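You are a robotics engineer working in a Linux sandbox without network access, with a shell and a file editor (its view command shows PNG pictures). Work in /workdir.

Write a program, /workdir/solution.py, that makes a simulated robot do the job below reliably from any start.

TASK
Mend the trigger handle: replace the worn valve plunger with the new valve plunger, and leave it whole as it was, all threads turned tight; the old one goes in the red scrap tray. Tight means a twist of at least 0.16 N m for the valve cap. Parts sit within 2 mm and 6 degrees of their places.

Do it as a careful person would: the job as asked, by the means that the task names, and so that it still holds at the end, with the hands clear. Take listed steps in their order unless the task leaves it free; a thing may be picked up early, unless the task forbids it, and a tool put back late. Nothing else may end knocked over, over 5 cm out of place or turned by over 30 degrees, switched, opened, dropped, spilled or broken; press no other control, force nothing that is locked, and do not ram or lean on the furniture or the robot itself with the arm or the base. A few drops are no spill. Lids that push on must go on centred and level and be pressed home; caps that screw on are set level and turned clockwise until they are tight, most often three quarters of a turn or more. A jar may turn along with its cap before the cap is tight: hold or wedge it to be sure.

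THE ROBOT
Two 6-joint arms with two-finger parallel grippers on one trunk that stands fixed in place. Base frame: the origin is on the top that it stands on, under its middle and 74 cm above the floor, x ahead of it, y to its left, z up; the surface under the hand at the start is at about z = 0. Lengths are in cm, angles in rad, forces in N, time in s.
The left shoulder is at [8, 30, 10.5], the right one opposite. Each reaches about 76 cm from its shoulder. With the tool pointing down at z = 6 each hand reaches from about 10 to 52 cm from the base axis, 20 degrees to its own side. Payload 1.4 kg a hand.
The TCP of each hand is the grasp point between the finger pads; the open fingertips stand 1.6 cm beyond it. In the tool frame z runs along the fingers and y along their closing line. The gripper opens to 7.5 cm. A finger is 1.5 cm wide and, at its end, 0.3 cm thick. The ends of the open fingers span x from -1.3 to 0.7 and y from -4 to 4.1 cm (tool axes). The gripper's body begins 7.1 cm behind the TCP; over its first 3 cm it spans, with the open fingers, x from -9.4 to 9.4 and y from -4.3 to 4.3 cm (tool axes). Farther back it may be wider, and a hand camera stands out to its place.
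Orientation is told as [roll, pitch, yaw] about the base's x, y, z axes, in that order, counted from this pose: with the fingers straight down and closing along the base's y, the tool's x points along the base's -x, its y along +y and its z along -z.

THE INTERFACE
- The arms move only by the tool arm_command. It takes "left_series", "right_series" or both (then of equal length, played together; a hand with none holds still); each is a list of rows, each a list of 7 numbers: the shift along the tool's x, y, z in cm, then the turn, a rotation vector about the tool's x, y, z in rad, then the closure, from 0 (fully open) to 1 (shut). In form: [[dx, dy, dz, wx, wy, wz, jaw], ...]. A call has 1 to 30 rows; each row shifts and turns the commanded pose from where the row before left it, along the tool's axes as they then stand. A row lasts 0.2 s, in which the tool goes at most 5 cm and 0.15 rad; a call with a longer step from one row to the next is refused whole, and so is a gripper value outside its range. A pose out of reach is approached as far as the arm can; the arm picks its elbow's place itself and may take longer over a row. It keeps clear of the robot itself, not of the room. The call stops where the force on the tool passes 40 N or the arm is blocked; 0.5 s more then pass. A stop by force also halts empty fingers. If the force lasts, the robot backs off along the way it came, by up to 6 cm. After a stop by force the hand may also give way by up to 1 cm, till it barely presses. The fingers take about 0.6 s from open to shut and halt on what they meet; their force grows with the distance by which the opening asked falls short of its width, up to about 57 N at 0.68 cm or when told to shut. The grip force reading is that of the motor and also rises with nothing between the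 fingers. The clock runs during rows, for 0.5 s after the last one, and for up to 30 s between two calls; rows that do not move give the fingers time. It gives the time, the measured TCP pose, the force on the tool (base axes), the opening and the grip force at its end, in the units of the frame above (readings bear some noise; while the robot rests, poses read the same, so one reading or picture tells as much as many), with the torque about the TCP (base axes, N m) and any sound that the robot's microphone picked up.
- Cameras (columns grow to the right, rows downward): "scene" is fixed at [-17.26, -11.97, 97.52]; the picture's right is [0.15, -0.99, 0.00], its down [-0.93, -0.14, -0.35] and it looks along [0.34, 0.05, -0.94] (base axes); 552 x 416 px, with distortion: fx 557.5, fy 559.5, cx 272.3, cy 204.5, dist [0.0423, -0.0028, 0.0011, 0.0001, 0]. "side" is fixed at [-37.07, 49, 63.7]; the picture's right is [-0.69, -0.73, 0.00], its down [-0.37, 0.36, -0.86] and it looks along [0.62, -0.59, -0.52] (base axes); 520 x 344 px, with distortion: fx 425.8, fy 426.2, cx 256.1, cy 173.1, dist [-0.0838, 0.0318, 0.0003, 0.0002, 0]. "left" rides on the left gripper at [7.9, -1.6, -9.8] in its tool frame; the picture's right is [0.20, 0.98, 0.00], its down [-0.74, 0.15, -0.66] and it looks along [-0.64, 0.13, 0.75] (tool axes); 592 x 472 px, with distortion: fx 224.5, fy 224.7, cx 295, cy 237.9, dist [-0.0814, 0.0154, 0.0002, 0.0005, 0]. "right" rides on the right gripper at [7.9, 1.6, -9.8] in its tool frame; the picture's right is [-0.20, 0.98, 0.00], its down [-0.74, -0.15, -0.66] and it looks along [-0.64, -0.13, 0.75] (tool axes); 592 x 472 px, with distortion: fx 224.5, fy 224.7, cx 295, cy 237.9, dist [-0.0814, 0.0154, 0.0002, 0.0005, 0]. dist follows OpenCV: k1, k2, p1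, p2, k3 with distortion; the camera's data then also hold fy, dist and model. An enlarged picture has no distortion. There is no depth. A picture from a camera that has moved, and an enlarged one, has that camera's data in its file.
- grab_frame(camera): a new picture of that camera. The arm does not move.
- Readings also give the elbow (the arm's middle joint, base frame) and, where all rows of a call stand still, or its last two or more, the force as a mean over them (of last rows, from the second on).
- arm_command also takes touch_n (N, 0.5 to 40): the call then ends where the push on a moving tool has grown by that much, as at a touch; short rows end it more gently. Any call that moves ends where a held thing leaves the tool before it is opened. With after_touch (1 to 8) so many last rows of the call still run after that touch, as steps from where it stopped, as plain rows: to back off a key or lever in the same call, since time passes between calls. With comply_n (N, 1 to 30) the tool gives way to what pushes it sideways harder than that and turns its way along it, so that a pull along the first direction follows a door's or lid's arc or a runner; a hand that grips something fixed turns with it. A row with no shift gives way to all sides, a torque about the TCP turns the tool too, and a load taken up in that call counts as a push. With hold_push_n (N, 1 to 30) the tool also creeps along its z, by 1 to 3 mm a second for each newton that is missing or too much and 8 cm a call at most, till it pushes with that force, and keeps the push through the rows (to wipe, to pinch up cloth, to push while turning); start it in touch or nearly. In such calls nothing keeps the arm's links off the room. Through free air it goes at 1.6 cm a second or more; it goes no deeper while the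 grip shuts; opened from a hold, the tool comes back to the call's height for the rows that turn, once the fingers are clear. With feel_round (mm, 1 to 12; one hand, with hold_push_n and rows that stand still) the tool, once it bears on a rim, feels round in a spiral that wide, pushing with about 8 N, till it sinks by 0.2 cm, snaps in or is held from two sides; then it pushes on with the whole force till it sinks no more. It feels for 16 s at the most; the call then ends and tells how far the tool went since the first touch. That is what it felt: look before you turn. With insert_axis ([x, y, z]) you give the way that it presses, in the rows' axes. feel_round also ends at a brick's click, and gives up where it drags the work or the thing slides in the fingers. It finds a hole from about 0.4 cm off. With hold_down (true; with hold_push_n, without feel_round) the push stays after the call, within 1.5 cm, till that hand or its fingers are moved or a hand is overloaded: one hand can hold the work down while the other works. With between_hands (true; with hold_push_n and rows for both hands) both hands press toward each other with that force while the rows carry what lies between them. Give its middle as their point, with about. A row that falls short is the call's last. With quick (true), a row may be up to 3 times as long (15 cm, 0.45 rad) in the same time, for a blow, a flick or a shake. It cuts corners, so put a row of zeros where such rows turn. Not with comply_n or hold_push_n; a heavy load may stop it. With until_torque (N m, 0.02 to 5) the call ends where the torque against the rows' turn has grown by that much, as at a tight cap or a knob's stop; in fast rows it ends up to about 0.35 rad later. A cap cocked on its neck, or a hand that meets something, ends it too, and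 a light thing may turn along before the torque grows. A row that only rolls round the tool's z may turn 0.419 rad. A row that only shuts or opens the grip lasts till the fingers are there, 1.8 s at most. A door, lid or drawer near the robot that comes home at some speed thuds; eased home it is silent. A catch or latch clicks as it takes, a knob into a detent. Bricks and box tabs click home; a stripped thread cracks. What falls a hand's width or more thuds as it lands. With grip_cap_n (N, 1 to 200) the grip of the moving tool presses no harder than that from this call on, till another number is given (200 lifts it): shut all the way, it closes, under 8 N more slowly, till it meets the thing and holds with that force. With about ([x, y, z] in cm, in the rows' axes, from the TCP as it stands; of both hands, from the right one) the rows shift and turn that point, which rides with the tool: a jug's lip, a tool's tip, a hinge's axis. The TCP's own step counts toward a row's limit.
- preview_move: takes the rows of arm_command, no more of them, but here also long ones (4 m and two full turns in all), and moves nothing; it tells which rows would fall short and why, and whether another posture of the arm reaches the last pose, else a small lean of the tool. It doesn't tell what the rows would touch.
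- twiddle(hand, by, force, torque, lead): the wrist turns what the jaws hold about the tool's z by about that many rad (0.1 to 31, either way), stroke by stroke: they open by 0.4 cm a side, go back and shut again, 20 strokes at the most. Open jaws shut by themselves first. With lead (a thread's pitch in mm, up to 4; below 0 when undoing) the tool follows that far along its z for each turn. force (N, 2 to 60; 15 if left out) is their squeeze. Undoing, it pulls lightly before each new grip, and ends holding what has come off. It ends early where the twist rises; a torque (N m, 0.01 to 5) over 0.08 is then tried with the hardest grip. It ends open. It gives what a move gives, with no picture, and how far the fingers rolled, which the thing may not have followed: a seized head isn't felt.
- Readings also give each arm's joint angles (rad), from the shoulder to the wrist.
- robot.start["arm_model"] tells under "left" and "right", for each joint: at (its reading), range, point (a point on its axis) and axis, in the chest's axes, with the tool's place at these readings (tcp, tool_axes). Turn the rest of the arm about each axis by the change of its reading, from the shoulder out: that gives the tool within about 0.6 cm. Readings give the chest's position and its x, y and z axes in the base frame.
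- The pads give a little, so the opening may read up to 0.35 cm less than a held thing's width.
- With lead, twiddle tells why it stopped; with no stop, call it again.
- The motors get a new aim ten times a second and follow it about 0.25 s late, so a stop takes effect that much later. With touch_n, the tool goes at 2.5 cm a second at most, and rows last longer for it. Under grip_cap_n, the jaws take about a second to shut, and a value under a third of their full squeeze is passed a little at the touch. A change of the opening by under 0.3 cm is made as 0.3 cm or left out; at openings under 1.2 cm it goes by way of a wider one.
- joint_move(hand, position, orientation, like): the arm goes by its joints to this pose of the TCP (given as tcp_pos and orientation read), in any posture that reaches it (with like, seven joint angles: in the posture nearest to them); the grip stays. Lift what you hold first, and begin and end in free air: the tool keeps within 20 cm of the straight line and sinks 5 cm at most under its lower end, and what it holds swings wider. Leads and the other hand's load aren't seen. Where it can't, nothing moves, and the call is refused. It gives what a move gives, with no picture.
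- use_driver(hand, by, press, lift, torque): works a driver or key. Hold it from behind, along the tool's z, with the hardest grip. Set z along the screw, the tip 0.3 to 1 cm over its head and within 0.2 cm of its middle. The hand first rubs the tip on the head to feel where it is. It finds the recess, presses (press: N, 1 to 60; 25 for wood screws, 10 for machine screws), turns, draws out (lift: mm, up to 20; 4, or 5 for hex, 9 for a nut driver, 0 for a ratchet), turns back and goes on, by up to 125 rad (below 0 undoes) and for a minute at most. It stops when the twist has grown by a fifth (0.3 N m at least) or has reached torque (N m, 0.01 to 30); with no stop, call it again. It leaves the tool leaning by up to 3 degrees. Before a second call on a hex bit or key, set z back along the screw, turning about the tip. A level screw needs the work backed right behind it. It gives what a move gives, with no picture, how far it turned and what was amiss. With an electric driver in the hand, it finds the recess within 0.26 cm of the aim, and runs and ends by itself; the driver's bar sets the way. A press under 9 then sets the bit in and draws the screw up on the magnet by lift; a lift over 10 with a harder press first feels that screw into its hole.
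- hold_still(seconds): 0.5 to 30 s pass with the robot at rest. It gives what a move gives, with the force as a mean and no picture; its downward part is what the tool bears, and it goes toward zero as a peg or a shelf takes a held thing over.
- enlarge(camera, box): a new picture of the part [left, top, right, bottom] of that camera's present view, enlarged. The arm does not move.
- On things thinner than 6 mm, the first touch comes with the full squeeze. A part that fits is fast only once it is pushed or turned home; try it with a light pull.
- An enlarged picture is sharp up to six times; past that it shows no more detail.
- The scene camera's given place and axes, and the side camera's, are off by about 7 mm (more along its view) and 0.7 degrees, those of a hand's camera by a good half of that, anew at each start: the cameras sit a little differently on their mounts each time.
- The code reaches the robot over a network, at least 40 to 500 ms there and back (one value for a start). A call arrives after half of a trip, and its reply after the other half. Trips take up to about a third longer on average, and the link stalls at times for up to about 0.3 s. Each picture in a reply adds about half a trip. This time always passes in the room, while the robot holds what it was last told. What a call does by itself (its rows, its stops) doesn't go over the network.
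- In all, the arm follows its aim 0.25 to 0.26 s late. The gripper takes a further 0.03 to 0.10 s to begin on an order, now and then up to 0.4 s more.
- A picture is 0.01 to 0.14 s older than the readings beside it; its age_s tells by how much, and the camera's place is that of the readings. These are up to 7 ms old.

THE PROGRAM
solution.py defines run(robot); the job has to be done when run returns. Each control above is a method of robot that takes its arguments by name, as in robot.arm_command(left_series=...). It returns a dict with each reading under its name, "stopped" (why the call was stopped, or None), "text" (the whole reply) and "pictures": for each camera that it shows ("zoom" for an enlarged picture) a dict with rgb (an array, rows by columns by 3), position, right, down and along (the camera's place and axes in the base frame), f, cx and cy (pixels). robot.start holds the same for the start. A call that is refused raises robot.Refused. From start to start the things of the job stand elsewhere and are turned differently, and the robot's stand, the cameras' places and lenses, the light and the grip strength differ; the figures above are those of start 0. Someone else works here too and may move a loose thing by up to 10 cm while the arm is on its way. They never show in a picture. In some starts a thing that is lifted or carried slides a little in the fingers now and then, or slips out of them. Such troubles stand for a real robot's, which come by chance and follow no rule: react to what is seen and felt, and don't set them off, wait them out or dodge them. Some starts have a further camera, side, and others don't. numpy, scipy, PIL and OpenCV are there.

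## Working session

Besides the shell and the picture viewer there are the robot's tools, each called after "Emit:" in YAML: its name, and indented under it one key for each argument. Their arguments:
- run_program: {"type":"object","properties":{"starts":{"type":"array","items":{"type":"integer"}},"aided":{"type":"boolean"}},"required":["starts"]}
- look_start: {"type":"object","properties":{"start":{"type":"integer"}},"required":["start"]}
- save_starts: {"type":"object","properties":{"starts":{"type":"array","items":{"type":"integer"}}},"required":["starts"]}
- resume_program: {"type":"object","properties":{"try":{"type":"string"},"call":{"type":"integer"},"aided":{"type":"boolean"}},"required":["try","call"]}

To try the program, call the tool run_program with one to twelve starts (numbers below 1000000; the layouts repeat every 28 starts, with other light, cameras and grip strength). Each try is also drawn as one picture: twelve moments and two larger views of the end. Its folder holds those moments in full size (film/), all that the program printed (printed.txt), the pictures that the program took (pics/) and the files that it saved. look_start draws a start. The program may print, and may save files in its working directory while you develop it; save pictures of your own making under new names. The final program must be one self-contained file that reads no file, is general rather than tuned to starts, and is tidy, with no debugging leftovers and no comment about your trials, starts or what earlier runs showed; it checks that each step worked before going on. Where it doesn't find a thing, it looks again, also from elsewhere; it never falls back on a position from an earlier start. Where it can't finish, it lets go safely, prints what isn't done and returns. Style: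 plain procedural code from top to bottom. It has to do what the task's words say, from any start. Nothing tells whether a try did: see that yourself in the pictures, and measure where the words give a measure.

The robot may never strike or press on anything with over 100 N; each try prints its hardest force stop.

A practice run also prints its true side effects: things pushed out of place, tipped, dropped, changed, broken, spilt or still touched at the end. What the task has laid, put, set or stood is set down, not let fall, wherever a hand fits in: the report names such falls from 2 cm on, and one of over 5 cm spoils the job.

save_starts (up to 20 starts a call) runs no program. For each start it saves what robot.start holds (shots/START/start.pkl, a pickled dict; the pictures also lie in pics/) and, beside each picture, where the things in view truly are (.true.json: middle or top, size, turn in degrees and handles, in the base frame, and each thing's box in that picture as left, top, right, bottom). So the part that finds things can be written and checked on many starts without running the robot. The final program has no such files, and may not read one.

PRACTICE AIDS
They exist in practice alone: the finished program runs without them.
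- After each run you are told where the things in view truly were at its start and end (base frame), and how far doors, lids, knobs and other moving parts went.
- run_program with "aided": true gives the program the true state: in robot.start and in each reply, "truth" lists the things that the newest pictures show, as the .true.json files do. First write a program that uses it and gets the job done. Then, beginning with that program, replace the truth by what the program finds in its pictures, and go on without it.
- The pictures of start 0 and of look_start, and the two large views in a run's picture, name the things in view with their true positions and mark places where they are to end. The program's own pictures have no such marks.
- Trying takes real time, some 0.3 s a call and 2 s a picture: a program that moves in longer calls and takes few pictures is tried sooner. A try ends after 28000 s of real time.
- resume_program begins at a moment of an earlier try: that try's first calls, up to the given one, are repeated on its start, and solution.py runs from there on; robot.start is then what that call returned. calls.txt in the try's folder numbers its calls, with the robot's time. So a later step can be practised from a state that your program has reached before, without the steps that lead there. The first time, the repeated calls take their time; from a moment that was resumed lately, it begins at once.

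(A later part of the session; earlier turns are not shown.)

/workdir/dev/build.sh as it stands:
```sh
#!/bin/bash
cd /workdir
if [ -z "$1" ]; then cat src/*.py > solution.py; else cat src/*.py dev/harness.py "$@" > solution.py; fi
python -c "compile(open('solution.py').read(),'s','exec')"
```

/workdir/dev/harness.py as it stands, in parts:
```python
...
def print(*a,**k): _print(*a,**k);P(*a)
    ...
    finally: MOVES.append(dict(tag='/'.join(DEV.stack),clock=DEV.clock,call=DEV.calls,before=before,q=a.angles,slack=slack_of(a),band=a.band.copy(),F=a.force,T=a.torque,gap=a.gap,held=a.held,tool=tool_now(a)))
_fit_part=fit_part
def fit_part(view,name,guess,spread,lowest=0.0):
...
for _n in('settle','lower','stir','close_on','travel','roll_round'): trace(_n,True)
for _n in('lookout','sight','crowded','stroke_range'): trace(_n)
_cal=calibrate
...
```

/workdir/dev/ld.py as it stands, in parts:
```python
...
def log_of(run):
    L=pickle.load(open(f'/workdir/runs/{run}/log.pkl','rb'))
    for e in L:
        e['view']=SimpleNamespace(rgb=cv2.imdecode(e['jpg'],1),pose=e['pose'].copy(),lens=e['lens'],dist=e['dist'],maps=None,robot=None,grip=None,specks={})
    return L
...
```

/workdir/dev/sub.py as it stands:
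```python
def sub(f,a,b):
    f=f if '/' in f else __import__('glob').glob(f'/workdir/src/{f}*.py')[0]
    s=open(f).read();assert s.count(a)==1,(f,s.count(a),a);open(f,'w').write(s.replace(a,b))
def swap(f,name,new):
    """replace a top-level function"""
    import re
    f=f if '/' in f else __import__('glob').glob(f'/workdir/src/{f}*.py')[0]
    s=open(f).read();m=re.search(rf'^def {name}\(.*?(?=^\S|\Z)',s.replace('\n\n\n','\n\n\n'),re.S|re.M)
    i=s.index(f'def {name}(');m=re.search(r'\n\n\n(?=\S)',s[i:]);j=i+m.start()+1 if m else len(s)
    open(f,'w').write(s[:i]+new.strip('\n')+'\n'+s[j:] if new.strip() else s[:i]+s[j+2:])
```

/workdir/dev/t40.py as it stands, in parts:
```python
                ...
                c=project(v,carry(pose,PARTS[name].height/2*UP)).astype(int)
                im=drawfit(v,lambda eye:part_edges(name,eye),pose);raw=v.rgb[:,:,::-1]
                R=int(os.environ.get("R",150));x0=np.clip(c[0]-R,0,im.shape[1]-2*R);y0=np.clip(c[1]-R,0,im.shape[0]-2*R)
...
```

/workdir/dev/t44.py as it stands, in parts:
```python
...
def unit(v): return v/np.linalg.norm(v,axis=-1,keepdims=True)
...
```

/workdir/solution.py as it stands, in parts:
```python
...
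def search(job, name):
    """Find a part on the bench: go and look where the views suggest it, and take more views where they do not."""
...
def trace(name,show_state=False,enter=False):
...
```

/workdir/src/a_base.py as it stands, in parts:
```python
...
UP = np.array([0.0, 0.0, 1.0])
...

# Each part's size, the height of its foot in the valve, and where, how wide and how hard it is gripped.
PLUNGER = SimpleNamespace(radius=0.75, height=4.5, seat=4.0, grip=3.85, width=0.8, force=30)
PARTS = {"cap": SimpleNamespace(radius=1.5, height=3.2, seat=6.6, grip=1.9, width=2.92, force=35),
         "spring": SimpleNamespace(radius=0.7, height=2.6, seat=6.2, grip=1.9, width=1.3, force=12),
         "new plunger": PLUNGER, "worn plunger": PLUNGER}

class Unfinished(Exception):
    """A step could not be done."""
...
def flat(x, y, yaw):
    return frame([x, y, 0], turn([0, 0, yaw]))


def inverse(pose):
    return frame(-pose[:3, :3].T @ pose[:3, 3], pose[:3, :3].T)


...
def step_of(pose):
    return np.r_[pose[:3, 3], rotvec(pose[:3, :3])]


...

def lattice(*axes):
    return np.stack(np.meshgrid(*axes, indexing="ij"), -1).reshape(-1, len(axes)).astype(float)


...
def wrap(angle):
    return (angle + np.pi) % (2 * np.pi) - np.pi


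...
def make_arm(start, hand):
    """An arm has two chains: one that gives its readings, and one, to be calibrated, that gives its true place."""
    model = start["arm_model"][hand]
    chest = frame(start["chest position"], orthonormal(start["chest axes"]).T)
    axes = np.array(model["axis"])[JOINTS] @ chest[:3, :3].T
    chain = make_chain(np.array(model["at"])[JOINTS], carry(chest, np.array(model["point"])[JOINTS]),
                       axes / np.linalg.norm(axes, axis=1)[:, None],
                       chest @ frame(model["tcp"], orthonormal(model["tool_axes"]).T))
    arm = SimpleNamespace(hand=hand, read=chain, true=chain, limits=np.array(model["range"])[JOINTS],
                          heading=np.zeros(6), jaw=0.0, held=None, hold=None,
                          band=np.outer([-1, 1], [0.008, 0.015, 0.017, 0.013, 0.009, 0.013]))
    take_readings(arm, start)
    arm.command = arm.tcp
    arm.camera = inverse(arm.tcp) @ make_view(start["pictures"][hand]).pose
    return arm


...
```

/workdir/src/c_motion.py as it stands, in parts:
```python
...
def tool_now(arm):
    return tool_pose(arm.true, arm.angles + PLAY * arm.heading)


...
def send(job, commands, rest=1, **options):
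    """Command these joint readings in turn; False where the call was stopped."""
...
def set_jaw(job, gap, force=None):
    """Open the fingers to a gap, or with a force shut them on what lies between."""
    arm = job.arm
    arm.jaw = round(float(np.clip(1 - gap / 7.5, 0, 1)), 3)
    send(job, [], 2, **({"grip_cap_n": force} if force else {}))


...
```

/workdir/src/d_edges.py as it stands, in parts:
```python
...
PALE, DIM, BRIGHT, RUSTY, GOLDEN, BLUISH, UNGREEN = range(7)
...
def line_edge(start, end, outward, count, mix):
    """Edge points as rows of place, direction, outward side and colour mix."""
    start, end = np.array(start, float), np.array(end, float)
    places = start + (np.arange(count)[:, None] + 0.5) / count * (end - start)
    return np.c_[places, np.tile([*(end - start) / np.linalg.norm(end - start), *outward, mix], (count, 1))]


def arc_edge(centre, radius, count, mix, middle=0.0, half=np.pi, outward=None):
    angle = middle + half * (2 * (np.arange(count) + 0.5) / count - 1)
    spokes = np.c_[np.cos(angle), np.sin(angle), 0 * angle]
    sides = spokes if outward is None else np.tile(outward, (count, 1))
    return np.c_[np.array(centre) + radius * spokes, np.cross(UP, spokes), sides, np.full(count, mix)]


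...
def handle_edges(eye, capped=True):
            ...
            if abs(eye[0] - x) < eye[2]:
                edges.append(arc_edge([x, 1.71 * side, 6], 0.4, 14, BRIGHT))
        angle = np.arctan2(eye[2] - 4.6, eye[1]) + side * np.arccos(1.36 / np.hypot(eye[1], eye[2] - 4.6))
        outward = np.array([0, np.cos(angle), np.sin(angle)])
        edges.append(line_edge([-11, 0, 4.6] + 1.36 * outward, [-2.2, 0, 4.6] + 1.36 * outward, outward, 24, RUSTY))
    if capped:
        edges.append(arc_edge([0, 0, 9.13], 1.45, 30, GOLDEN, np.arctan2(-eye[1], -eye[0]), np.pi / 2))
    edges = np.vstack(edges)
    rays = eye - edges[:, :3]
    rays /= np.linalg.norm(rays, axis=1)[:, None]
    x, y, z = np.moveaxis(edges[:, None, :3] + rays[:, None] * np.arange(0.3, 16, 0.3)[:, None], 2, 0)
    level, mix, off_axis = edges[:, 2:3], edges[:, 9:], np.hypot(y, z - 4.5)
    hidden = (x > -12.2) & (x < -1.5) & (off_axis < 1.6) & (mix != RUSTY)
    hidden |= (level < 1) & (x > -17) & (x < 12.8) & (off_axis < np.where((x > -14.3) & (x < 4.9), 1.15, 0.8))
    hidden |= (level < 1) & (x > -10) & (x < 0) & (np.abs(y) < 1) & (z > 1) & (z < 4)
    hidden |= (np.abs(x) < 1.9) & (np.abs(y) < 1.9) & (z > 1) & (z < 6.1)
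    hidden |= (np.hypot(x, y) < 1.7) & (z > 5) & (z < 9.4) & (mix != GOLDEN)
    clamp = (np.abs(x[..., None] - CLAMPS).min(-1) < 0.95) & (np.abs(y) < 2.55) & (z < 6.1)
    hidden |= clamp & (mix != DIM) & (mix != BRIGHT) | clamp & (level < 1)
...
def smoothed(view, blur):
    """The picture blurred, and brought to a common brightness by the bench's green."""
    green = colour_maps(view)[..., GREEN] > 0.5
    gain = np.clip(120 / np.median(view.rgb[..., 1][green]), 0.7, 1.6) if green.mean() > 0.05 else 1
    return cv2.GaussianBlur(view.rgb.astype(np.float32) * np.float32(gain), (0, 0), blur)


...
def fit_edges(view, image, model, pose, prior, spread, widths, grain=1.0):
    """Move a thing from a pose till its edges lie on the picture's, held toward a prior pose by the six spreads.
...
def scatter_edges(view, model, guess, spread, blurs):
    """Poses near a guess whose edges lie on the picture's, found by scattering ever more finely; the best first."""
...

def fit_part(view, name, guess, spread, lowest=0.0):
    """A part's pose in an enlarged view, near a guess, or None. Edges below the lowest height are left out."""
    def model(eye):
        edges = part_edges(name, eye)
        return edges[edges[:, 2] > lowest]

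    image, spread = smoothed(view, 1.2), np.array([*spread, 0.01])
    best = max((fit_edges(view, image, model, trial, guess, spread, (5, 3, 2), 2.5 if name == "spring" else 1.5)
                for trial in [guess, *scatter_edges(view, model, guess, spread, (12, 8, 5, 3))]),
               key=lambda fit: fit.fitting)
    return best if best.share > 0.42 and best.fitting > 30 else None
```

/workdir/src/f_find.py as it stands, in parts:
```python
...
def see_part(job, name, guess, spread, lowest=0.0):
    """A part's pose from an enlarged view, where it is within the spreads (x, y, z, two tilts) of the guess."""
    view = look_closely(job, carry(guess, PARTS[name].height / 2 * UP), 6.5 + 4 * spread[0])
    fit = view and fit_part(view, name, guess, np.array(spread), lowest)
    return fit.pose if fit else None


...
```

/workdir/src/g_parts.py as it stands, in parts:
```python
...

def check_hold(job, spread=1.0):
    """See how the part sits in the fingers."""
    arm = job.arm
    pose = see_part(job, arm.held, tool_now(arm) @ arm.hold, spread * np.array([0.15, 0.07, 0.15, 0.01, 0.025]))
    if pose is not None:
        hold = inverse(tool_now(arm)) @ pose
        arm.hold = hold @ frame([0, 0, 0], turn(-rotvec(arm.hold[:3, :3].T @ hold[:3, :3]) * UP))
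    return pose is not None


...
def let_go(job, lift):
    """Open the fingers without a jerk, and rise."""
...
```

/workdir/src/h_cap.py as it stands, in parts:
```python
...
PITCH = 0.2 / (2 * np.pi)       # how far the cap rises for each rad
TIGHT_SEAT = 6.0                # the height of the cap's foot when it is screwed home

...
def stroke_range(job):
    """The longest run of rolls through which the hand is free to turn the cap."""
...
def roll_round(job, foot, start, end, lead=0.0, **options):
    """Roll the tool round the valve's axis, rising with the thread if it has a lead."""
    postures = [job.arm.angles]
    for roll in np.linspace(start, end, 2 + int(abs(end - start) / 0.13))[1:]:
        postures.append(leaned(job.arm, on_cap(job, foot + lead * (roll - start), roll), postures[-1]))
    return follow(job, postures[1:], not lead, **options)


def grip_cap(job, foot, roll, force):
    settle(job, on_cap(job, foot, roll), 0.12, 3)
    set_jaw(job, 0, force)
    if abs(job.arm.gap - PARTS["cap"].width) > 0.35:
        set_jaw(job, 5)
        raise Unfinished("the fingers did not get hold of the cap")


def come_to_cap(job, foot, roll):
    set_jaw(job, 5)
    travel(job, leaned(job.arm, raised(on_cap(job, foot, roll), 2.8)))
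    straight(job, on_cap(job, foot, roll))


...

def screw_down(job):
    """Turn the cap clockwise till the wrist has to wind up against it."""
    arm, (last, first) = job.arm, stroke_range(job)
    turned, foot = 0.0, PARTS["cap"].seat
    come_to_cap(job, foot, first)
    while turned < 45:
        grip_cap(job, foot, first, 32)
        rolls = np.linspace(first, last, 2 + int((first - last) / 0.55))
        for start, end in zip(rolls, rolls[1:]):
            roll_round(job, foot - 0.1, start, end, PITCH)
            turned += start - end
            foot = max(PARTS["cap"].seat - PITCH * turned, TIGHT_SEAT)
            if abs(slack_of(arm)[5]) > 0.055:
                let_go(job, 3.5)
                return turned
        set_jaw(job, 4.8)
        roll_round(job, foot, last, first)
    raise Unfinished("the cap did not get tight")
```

View /workdir/dev/m.png

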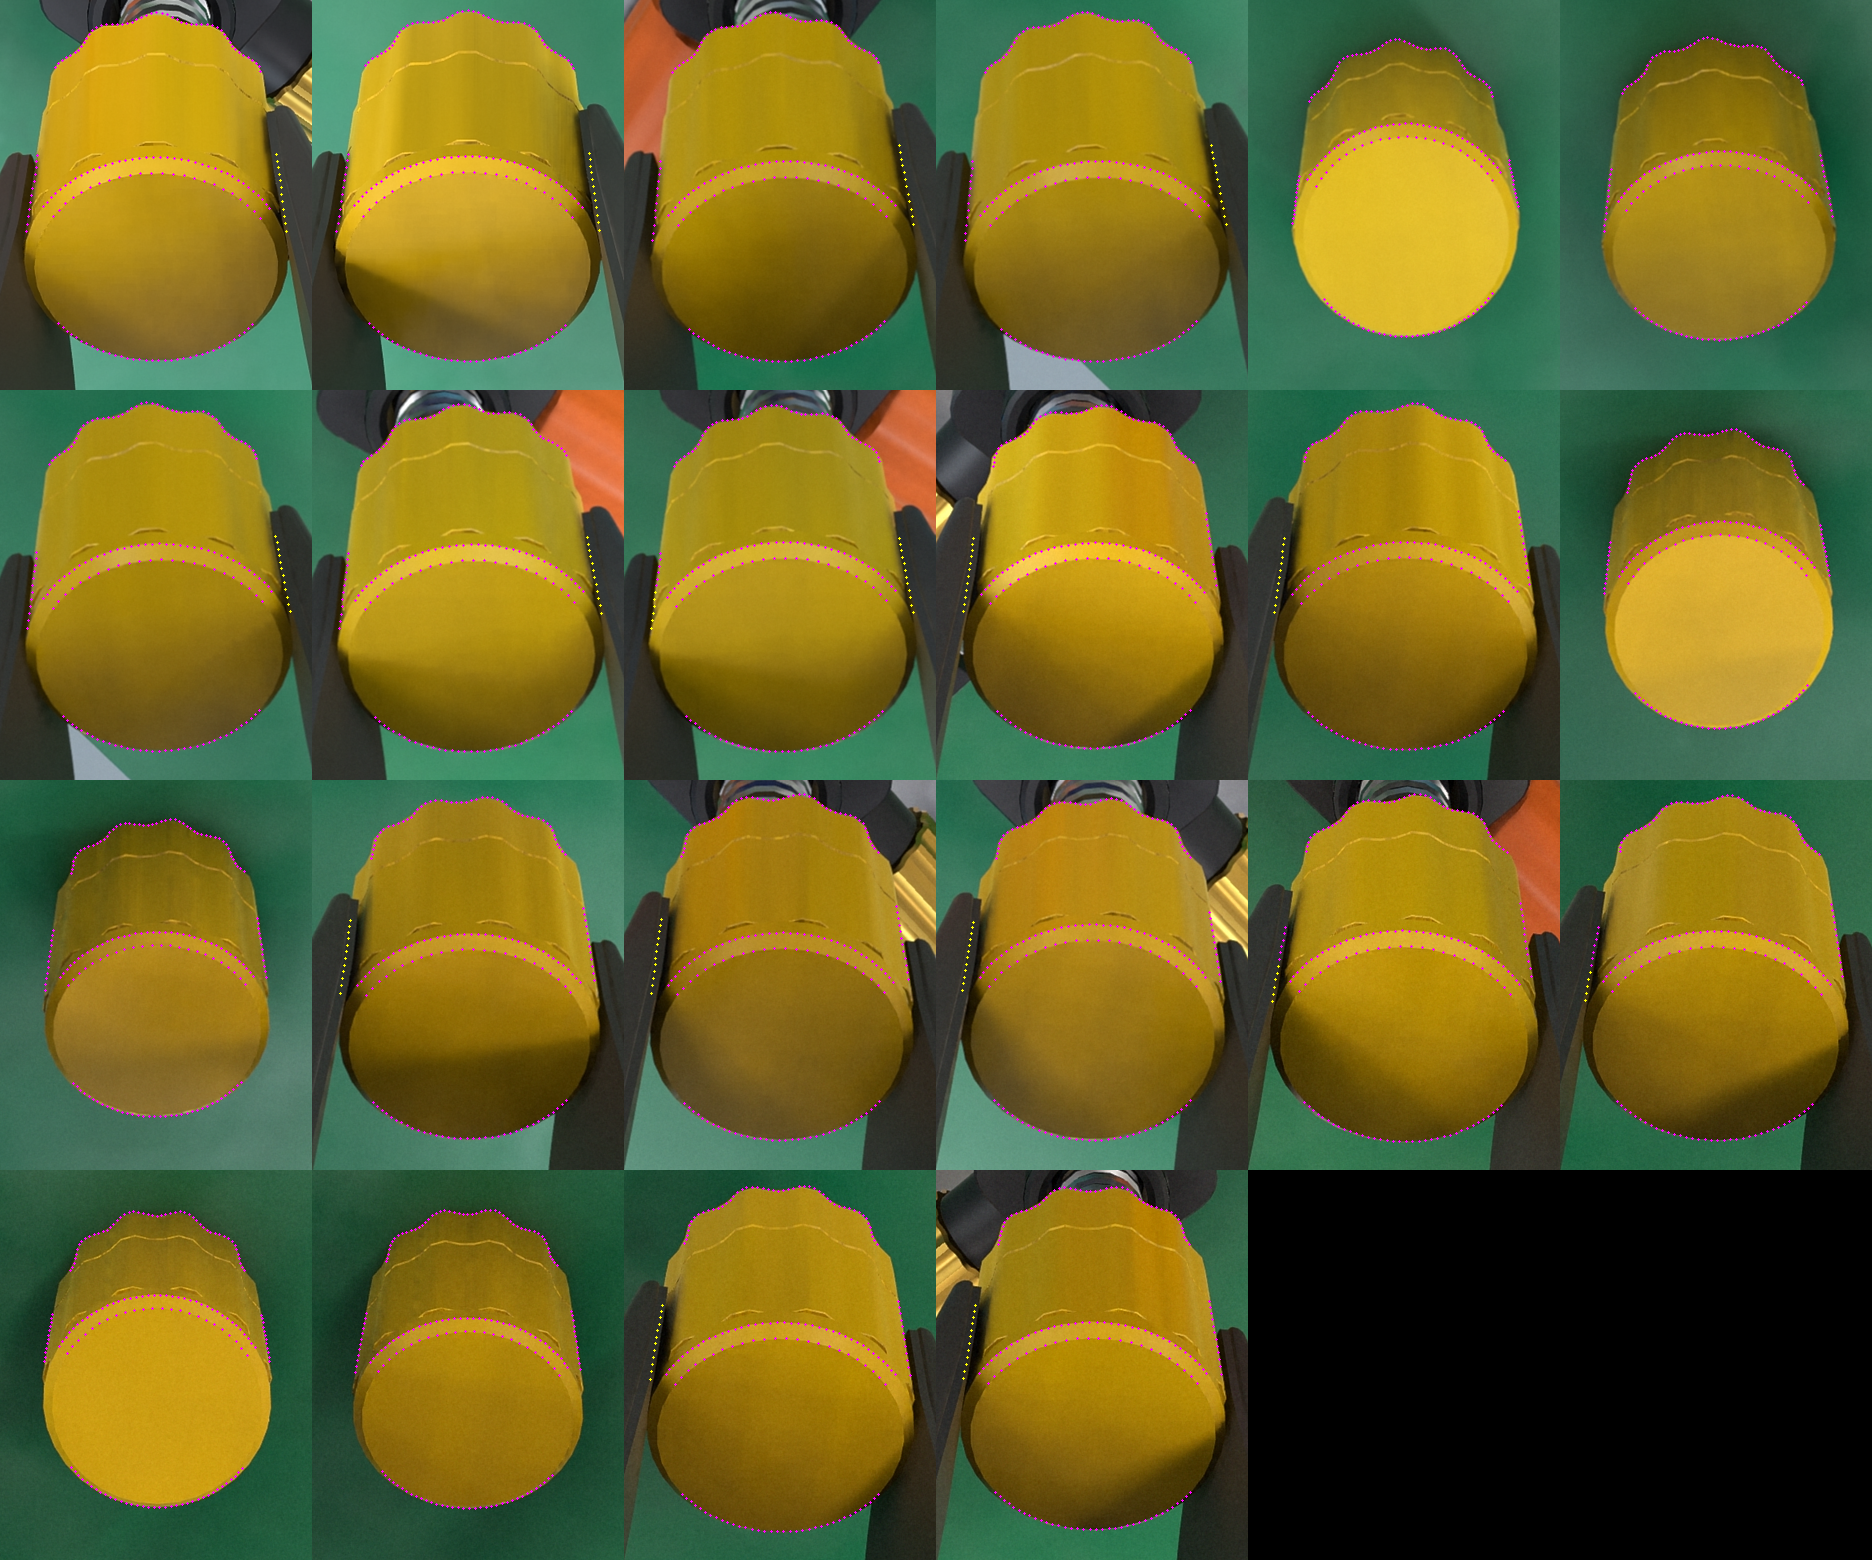

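```bash
cd /workdir && cat dev/sub.py && python - <<'E'
exec(open('/workdir/dev/ld.py').read())
for r in('017_start0','017_start18','017_start22'):
    M=pickle.load(open(f'runs/{r}/moves.pkl','rb'))
    print(r,'unscrew',[ (round(m['T'][2],2)) for m in M if m['tag']=='unscrew/roll_round'])
    S=[m for m in M if m['tag']=='screw_down/roll_round']
    print(' shut T',[round(m['T'][2],2) for m in S if m['gap']<3.5])
    print(' open T',[round(m['T'][2],2) for m in S if m['gap']>=3.5])
    print(' slack7',[int(m['slack'][5]*1e3) for m in S if m['gap']<3.5])
    print(' gap',[m['gap'] for m in S if m['gap']<3.5][-14:])
    print(' z',[round(m['tool'][2,3],2) for m in S if m['gap']<3.5])
E
tail -5 runs/017_start0/calls.txt | cut -c1-300
```

```text
def sub(f,a,b):
    f=f if '/' in f else __import__('glob').glob(f'/workdir/src/{f}*.py')[0]
    s=open(f).read();assert s.count(a)==1,(f,s.count(a),a);open(f,'w').write(s.replace(a,b))
def swap(f,name,new):
    """replace a top-level function"""
    import re
    f=f if '/' in f else __import__('glob').glob(f'/workdir/src/{f}*.py')[0]
    s=open(f).read();m=re.search(rf'^def {name}\(.*?(?=^\S|\Z)',s.replace('\n\n\n','\n\n\n'),re.S|re.M)
    i=s.index(f'def {name}(');m=re.search(r'\n\n\n(?=\S)',s[i:]);j=i+m.start()+1 if m else len(s)
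    open(f,'w').write(s[:i]+new.strip('\n')+'\n'+s[j:] if new.strip() else s[:i]+s[j+2:])
017_start0 unscrew [np.float64(-0.16), np.float64(0.07), np.float64(-0.09), np.float64(0.04), np.float64(-0.08), np.float64(0.08), np.float64(-0.07), np.float64(0.04), np.float64(-0.12), np.float64(0.04), np.float64(-0.11), np.float64(0.05), np.float64(-0.08)]
 shut T [np.float64(0.13), np.float64(0.12), np.float64(0.11), np.float64(0.1), np.float64(0.12), np.float64(0.06), np.float64(0.05), np.float64(0.03), np.float64(0.09), np.float64(0.11), np.float64(0.06), np.float64(0.1), np.float64(0.08), np.float64(0.09), np.float64(0.11), np.float64(0.11), np.float64(0.09), np.float64(0.1), np.float64(0.1), np.float64(0.08), np.float64(0.09), np.float64(0.08), np.float64(0.09), np.float64(0.11), np.float64(0.09), np.float64(0.08), np.float64(0.16), np.float64(0.11), np.float64(0.04), np.float64(0.1), np.float64(0.09), np.float64(0.08), np.float64(0.12), np.float64(0.11), np.float64(0.36), np.float64(0.55), np.float64(0.37), np.float64(0.42), np.float64(0.51), np.float64(0.32), np.float64(0.48), np.float64(0.46), np.float64(-0.03), np.float64(0.11), np.float64(0.13), np.float64(0.61)]
 open T [np.float64(-0.06), np.float64(-0.05), np.float64(0.0), np.float64(-0.06), np.float64(-0.05), np.float64(-0.08), np.float64(-0.06), np.float64(-0.05), np.float64(-0.08)]
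 slack7 [15, 16, 13, 16, 7, 11, 13, 10, 5, 4, 14, 15, 9, 12, 5, 8, 11, 7, 6, 5, 6, 10, 8, 3, 2, 5, 11, 3, 4, -1, 5, 5, 4, -3, 22, 42, 33, 28, 41, 24, 39, 34, 0, 19, 15, 59]
 gap [2.89, 2.89, 2.89, 2.89, 2.92, 2.89, 2.89, 2.92, 2.89, 2.89, 0.0, 0.0, 0.0, 2.92]
 z [np.float64(9.48), np.float64(9.42), np.float64(9.41), np.float64(9.42), np.float64(9.41), np.float64(9.37), np.float64(9.32), np.float64(9.31), np.float64(9.29), np.float64(9.32), np.float64(9.19), np.float64(9.16), np.float64(9.16), np.float64(9.18), np.float64(9.19), np.float64(9.2), np.float64(9.15), np.float64(9.17), np.float64(9.14), np.float64(9.17), np.float64(9.11), np.float64(9.08), np.float64(9.09), np.float64(9.08), np.float64(9.08), np.float64(9.0), np.float64(8.96), np.float64(8.96), np.float64(8.97), np.float64(8.96), np.float64(8.9), np.float64(8.87), np.float64(8.88), np.float64(8.87), np.float64(8.88), np.float64(8.78), np.float64(8.77), np.float64(8.8), np.float64(8.84), np.float64(8.84), np.float64(8.98), np.float64(8.97), np.float64(8.98), np.float64(9.03), np.float64(9.06), np.float64(8.83)]
017_start18 unscrew [np.float64(-0.08), np.float64(0.05), np.float64(-0.08), np.float64(0.06), np.float64(-0.1), np.float64(0.08), np.float64(-0.12), np.float64(0.09), np.float64(-0.17), np.float64(0.08), np.float64(-0.15), np.float64(0.06), np.float64(-0.05)]
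 shut T [np.float64(0.17), np.float64(0.12), np.float64(0.11), np.float64(0.09), np.float64(0.13), np.float64(0.11), np.float64(0.09), np.float64(0.09), np.float64(0.1), np.float64(0.12), np.float64(0.14), np.float64(0.15), np.float64(0.13), np.float64(0.1), np.float64(0.09), np.float64(0.12), np.float64(0.13), np.float64(0.11), np.float64(0.1), np.float64(0.16), np.float64(0.11), np.float64(0.09), np.float64(0.12), np.float64(0.1), np.float64(0.14), np.float64(0.11), np.float64(0.12), np.float64(0.12), np.float64(0.11), np.float64(0.07), np.float64(0.1), np.float64(0.12), np.float64(0.14), np.float64(0.09), np.float64(0.08), np.float64(0.13), np.float64(0.16), np.float64(0.34), np.float64(0.43)]
 open T [np.float64(-0.1), np.float64(-0.1), np.float64(-0.07), np.float64(-0.09), np.float64(-0.09), np.float64(-0.09)]
 slack7 [-33, -31, -31, -25, -27, -27, -32, -33, -33, -32, -27, -30, -31, -31, -32, -30, -27, -25, -34, -29, -27, -28, -28, -25, -28, -33, -28, -25, -25, -27, -36, -31, -32, -29, -28, -36, -38, -49, -60]
 gap [2.88, 2.88, 2.88, 2.88, 2.88, 2.88, 2.88, 2.88, 2.88, 2.88, 2.88, 2.92, 2.88, 2.88]
 z [np.float64(9.56), np.float64(9.58), np.float64(9.57), np.float64(9.54), np.float64(9.52), np.float64(9.5), np.float64(9.29), np.float64(9.28), np.float64(9.28), np.float64(9.27), np.float64(9.25), np.float64(9.23), np.float64(9.22), np.float64(9.22), np.float64(9.22), np.float64(9.21), np.float64(9.18), np.float64(9.14), np.float64(9.15), np.float64(9.12), np.float64(9.11), np.float64(9.13), np.float64(9.1), np.float64(9.06), np.float64(8.99), np.float64(8.98), np.float64(8.98), np.float64(8.99), np.float64(8.93), np.float64(8.91), np.float64(9.0), np.float64(9.0), np.float64(8.99), np.float64(8.96), np.float64(8.92), np.float64(8.91), np.float64(8.9), np.float64(8.91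), np.float64(8.9)]
017_start22 unscrew [np.float64(-0.1), np.float64(0.09), np.float64(-0.1), np.float64(0.04), np.float64(-0.11), np.float64(0.09), np.float64(-0.08), np.float64(0.08), np.float64(-0.12), np.float64(0.1), np.float64(-0.1), np.float64(0.1), np.float64(-0.09)]
 shut T [np.float64(0.13), np.float64(0.11), np.float64(0.07), np.float64(0.1), np.float64(0.12), np.float64(0.09), np.float64(0.08), np.float64(0.13), np.float64(0.09), np.float64(0.13), np.float64(0.13), np.float64(0.14), np.float64(0.12), np.float64(0.13), np.float64(0.09), np.float64(0.11), np.float64(0.13), np.float64(0.11), np.float64(0.14), np.float64(0.12), np.float64(0.13), np.float64(0.07), np.float64(0.08), np.float64(0.12), np.float64(0.13), np.float64(0.09), np.float64(0.09), np.float64(0.07), np.float64(0.07), np.float64(0.08), np.float64(0.13), np.float64(0.1), np.float64(0.13), np.float64(0.09), np.float64(0.09), np.float64(0.11), np.float64(0.18), np.float64(0.61)]
 open T [np.float64(-0.08), np.float64(-0.06), np.float64(-0.06), np.float64(-0.11), np.float64(-0.09), np.float64(-0.07)]
 slack7 [-25, -26, -29, -29, -30, -31, -27, -26, -31, -29, -29, -26, -22, -32, -31, -37, -36, -33, -28, -23, -28, -35, -35, -31, -26, -27, -30, -37, -34, -39, -24, -27, -33, -34, -30, -37, -30, -66]
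 gap [2.88, 2.88, 2.88, 2.88, 2.88, 2.88, 2.92, 2.92, 2.92, 2.92, 2.92, 2.92, 2.92, 2.92]
 z [np.float64(9.5), np.float64(9.46), np.float64(9.44), np.float64(9.42), np.float64(9.4), np.float64(9.4), np.float64(9.37), np.float64(9.34), np.float64(9.31), np.float64(9.3), np.float64(9.29), np.float64(9.27), np.float64(9.27), np.float64(9.23), np.float64(9.21), np.float64(9.19), np.float64(9.17), np.float64(9.15), np.float64(9.18), np.float64(9.15), np.float64(9.12), np.float64(9.1), np.float64(9.06), np.float64(9.05), np.float64(9.06), np.float64(9.01), np.float64(8.99), np.float64(8.95), np.float64(8.94), np.float64(9.0), np.float64(8.91), np.float64(8.87), np.float64(8.85), np.float64(8.83), np.float64(8.82), np.float64(8.82), np.float64(8.96), np.float64(8.9)]
365 620.2 s arm_command
366 621.2 s arm_command
367 622.4 s arm_command
368 624.3 s arm_command
369 626.4 s arm_command
```

```bash
cd /workdir && python - <<'E'
exec(open('dev/sub.py').read())
sub('a','''# Each part's size, the height of its foot in the valve, and where, how wide and how hard it is gripped.
PLUNGER = SimpleNamespace(radius=0.75, height=4.5, seat=4.0, grip=3.85, width=0.8, force=30)
PARTS = {"cap": SimpleNamespace(radius=1.5, height=3.2, seat=6.6, grip=1.9, width=2.92, force=35),
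         "spring": SimpleNamespace(radius=0.7, height=2.6, seat=6.2, grip=1.9, width=1.3, force=12),
''','''# Each part's size, the height of its foot in the valve, where, how wide and how hard it is gripped,
# and the turns about its axis at which it looks different.
PLUNGER = SimpleNamespace(radius=0.75, height=4.5, seat=4.0, grip=3.85, width=0.8, force=30, looks=[0])
PARTS = {"cap": SimpleNamespace(radius=1.5, height=3.2, seat=6.6, grip=1.9, width=2.92, force=35,
                                looks=np.radians([0, 10, 20])),
         "spring": SimpleNamespace(radius=0.7, height=2.6, seat=6.2, grip=1.9, width=1.3, force=12,
                                   looks=np.radians(np.arange(0, 360, 36))),
''')
sub('a','''def lattice(''','''def unit(vectors):
    return vectors / np.linalg.norm(vectors, axis=-1, keepdims=True)


def lattice(''')
sub('a','''axes / np.linalg.norm(axes, axis=1)[:, None],
                       chest @''','''unit(axes),
                       chest @''')
sub('d','''    rays = eye - edges[:, :3]
    rays /= np.linalg.norm(rays, axis=1)[:, None]
''','''    rays = unit(eye - edges[:, :3])
''')
sub('d','(end - start) / np.linalg.norm(end - start)','unit(end - start)')
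sub('d','''def arc_edge(centre, radius, count, mix, middle=0.0, half=np.pi, outward=None):
    angle = middle + half * (2 * (np.arange(count) + 0.5) / count - 1)
    spokes = np.c_[np.cos(angle), np.sin(angle), 0 * angle]
''','''def spokes_at(angles):
    return np.c_[np.cos(angles), np.sin(angles), 0 * angles]


def arc_edge(centre, radius, count, mix, middle=0.0, half=np.pi, outward=None):
    spokes = spokes_at(middle + half * (2 * (np.arange(count) + 0.5) / count - 1))
''')
swap('d','part_edges','''
def plunger_edges(eye, ring, metal):
    """The edges of the sealing rings, the shoulder and the top. Like the other parts, it stands on its origin."""
    toward = np.arctan2(eye[1], eye[0])
    edges = [arc_edge(2.14 * UP, 0.74, 36, metal, toward, 2.1), arc_edge(4.4 * UP, 0.46, 30, metal)]
    for low, high, radius in ((0.39, 0.77, 0.745), (1.38, 1.76, 0.745), (3.63, 4.14, 0.46)):
        edges += [arc_edge(low * UP, radius, 20, ring, toward, 1.25, -UP),
                  arc_edge(high * UP, radius, 14, ring, toward, 0.8, UP)]
    return np.vstack(edges)


def spring_edges(eye):
    """The two sides of the spring's square wire, wherever no other coil stands next to them."""
    turns = np.arange(129) / 16
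    corners = 0.61 * spokes_at(2 * np.pi * turns) + np.outer(np.interp(turns, [0, 1, 7, 8], [0, 0.2, 2.4, 2.6]), UP)
    places = np.linspace(corners[:-1], corners[1:], 9, axis=1)[:, 1::2].reshape(-1, 3)
    along = np.repeat(unit(np.diff(corners, axis=0)), 4, 0)
    across = unit(np.cross(along, places - eye))
    half = 0.085 * np.maximum(np.abs((across * np.cross(along, UP)).sum(1)), np.abs(across[:, 2]))
    edges = np.vstack([np.c_[places + side * half[:, None] * across, along, side * across, [UNGREEN] * len(half)][::2]
                       for side in (-1, 1)])
    rays = unit(edges[:, :3] + 0.02 * edges[:, 6:9] - eye)
    return edges[(np.square(places - eye).sum(1) - np.square(rays @ (places - eye).T) > half ** 2).all(1)]


def cap_edges(eye):
    """The cap's lobed foot, its sides, and the chamfer round its top."""
    toward, angles = np.arctan2(eye[1], eye[0]), np.arange(144) * np.pi / 72
    rim = (1.46 + 0.04 * np.cos(12 * angles))[:, None] * spokes_at(angles)
    along = unit(np.roll(rim, -1, 0) - np.roll(rim, 1, 0))
    foot = np.c_[rim + 0.11 * UP, along, np.cross(along, UP), [GOLDEN] * len(rim)]
    aside = wrap(np.arctan2(eye[1] - rim[:, 1], eye[0] - rim[:, 0]) - toward)
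    return np.vstack([foot[np.abs(wrap(angles - toward)) < 1.1], arc_edge(3.08 * UP, 1.455, 40, BRIGHT, toward, 1),
                      arc_edge(3.2 * UP, 1.33, 24, DIM, toward, 1),
                      arc_edge(3.2 * UP, 1.372, 36, GOLDEN, toward + np.pi, 1),
                      *(line_edge(side + UP, side + 2.6 * UP, unit(side), 12, GOLDEN)
                        for side in rim[[aside.argmin(), aside.argmax()]])])


PART_EDGES = {"cap": cap_edges, "spring": spring_edges, "new plunger": lambda eye: plunger_edges(eye, BLUISH, GOLDEN),
              "worn plunger": lambda eye: plunger_edges(eye, BRIGHT, RUSTY)}
''')
swap('d','fit_part','''
def fit_part(view, name, guess, spread, lowest=0.0):
    """A part's pose in an enlarged view, near a guess, or None. Edges below the lowest height are left out."""
    def model(eye):
        edges = PART_EDGES[name](eye)
        return edges[edges[:, 2] > lowest]

    looks, image, fits = PARTS[name].looks, smoothed(view, 1.0), []
    spread = np.array([*spread, 0.01 + np.ptp(looks[:2]) / 2])
    for roll in looks:
        rolled = guess @ flat(0, 0, roll)
        for trial in scatter_edges(view, model, rolled, spread, (10, 6, 4, 2.5, 2))[:1 + 4 // len(looks)]:
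            fits.append(fit_edges(view, image, model, trial, rolled, spread, (4, 3, 2), 1.3))
    best = max(fits, key=lambda fit: fit.fitting)
    rolled = guess[:3, :3].T @ best.pose[:3, :3]
    best.pose = best.pose @ flat(0, 0, np.arctan2(rolled[0, 1] - rolled[1, 0], rolled[0, 0] + rolled[1, 1]))
    return best if best.share > 0.5 and best.fitting > 30 else None

''')
swap('g','check_hold','''
def check_hold(job):
    """See how the part sits in the fingers; False if it cannot be made out."""
    arm = job.arm
    for spread in ([0.2, 0.07, 0.25, 0.01, 0.035], [0.45, 0.07, 0.5, 0.01, 0.15]):
        pose = see_part(job, arm.held, tool_now(arm) @ arm.hold, spread)
        if pose is not None:
            arm.hold = inverse(tool_now(arm)) @ pose
            return True
    return False
''')
swap('h','screw_down','''
def screw_down(job):
    """Turn the cap clockwise till it takes clearly more twist than it did while it ran freely."""
    arm, (last, first) = job.arm, stroke_range(job)
    turned, foot, twists = 0.0, PARTS["cap"].seat, [0.12]
    come_to_cap(job, foot, first)
    while turned < 32:
        grip_cap(job, foot, first, 32 if turned < 21 else 45)
        rolls = np.linspace(first, last, 2 + int((first - last) / 0.55))
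        for start, end in zip(rolls, rolls[1:]):
            roll_round(job, foot - 0.1, start, end, PITCH)
            turned += start - end
            foot = max(PARTS["cap"].seat - PITCH * turned, TIGHT_SEAT)
            twists.append(twist_now(job, np.median(twists) + 0.15))
            if twists[-1] > np.median(twists) + TIGHT:
                let_go(job, 3.5)
                return turned
            if arm.gap < 2:
                break
        set_jaw(job, 4.8)
        roll_round(job, foot, end, first)
    raise Unfinished("the cap did not get tight")
''')
sub('h','''def screw_down(job):''','''def twist_now(job, notable):
    """The twist on the tool about the upright; a notable one is read several times."""
    twists = [job.arm.torque[2]]
    while twists[0] > notable and len(twists) < 3:
        send(job, [])
        twists.append(job.arm.torque[2])
    return np.mean(twists)


def screw_down(job):''')
sub('h','''TIGHT_SEAT = 6.0 ''','''TIGHT = 0.21                    # the twist in N m, beyond all friction, at which the cap counts as tight
TIGHT_SEAT = 6.0 ''')
sub('dev/harness.py',"for _n in('lookout','sight','crowded','stroke_range')","for _n in('lookout','sight','crowded','stroke_range','twist_now')")
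E
grep -n "ld.py\|part_edges" -l dev/*.py | head -0; cat > dev/t46.py <<'E'
exec(open('/workdir/dev/ld.py').read())
for run in sys.argv[1:]:
    for e in log_of(run):
        for f in e.get('fits',[]):
            v=e['view'];v.grip=(e['camera'],e['gap']);t0=time.time()
            r=fit_part(v,f['name'],f['guess'],np.array([0.2, 0.07, 0.25, 0.01, 0.035] if e['held'] else f['spread']))
            print(run[4:],f['name'],e['tag'][-12:],e['call'],r and (round(r.share,2),r.fitting,step_of(inverse(f['guess'])@r.pose),(r.pose-f['fit'].pose)[:3,3]),round(time.time()-t0,1))
E
python dev/t46.py 017_start22; dev/build.sh dev/none.py
```

```text
start22 new plunger search/sight 20 (np.float64(0.97), 163, array([ 0.25,  0.01, -0.17, -0.01,  0.  ,  0.  ]), array([-0.  ,  0.  ,  0.01])) 0.2
start22 cap unscrew 64 (np.float64(0.87), 143, array([ 0.  ,  0.04,  0.12,  0.01, -0.01,  0.  ]), array([-0.06, -0.07,  0.13])) 0.4
start22 cap park 67 (np.float64(0.96), 156, array([-0.08, -0.02,  0.12, -0.  , -0.  ,  0.  ]), array([-0.08,  0.05,  0.12])) 0.4
start22 spring lve/close_on 85 (np.float64(0.73), 98, array([ 0.12,  0.04, -0.03,  0.01, -0.02,  0.  ]), array([-0.01,  0.02,  0.07])) 1.9
start22 spring park 89 (np.float64(0.63), 83, array([ 0.  ,  0.02,  0.09,  0.01,  0.  , -0.  ]), array([ 0.2 , -0.11,  0.39])) 1.8
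start22 worn plunger lve/close_on 108 (np.float64(0.77), 97, array([ 0.06,  0.03, -0.05, -0.  ,  0.  ,  0.  ]), array([-0.,  0.,  0.])) 0.3
start22 new plunger _bench/sight 125 (np.float64(0.96), 162, array([-0.09, -0.06,  0.02, -0.01,  0.01,  0.  ]), array([-0.  ,  0.  ,  0.01])) 0.2
start22 new plunger _bench/sight 127 (np.float64(0.96), 162, array([ 0.08,  0.07,  0.03, -0.01,  0.01,  0.  ]), array([-0.01,  0.  ,  0.02])) 0.2
start22 new plunger nch/close_on 132 (np.float64(0.98), 120, array([-0.03,  0.03,  0.07,  0.  , -0.  , -0.  ]), array([-0.  ,  0.  ,  0.01])) 0.2
start22 new plunger insert 134 (np.float64(0.91), 113, array([ 0.02,  0.01, -0.05,  0.  ,  0.  , -0.  ]), array([-0.  ,  0.  ,  0.01])) 0.2
start22 spring _bench/sight 158 (np.float64(0.65), 44, array([ 0.27, -0.07,  0.11, -0.01, -0.01, -0.  ]), array([-0.01, -0.03,  0.18])) 1.1
start22 spring _bench/sight 160 (np.float64(0.76), 117, array([ 0.02, -0.09,  0.2 , -0.  , -0.01, -0.  ]), array([ 0.01, -0.  ,  0.09])) 1.9
start22 spring nch/close_on 169 (np.float64(0.78), 111, array([-0.02,  0.05,  0.15,  0.01, -0.01,  0.  ]), array([0.02, 0.01, 0.06])) 2.0
start22 spring insert 171 (np.float64(0.73), 107, array([ 0.04,  0.  , -0.05,  0.01, -0.02, -0.  ]), array([ 0.03, -0.04, -0.04])) 1.8
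start22 cap _bench/sight 188 (np.float64(0.89), 156, array([-0.1 ,  0.17,  0.35, -0.01,  0.  , -0.  ]), array([-0.06,  0.08,  0.2 ])) 0.4
start22 cap _bench/sight 190 (np.float64(0.96), 168, array([ 0.04,  0.05,  0.07, -0.  ,  0.  ,  0.  ]), array([-0.02,  0.04,  0.08])) 0.4
start22 cap nch/close_on 199 (np.float64(0.99), 161, array([-0.04,  0.02,  0.04, -0.  ,  0.  ,  0.  ]), array([-0.05,  0.06,  0.06])) 0.4
start22 cap insert 201 (np.float64(0.99), 161, array([-0.07, -0.02,  0.06, -0.01,  0.03, -0.  ]), array([-0.07,  0.05,  0.05])) 0.4
```

```bash
cd /workdir && dev/build.sh dev/none.py && grep -c "def spring_edges" solution.py && cat > dev/sum.py <<'E'
import sys,glob,re
for d in sorted(glob.glob(f'/workdir/runs/{sys.argv[1]}_*'),key=lambda d:int(d.split('start')[1])):
    try: T=open(d+'/trace.txt').read().split('\n')
    except Exception: print(d,'no trace');continue
    n=lambda p:sum(bool(re.search(p,l)) for l in T)
    print(d.split('/')[-1],T[-2][:16],'stir',n(r'\] *stir'),'none',n('NONE'),'resync',n('RESYNC'),'!!',n('!!'),'search',n('> search'),[l.split('->')[1].strip() for l in T if re.search(r'\] *screw_down',l)],open(d+'/printed.txt').read()[-200:].strip())
E
```

```text
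1
```

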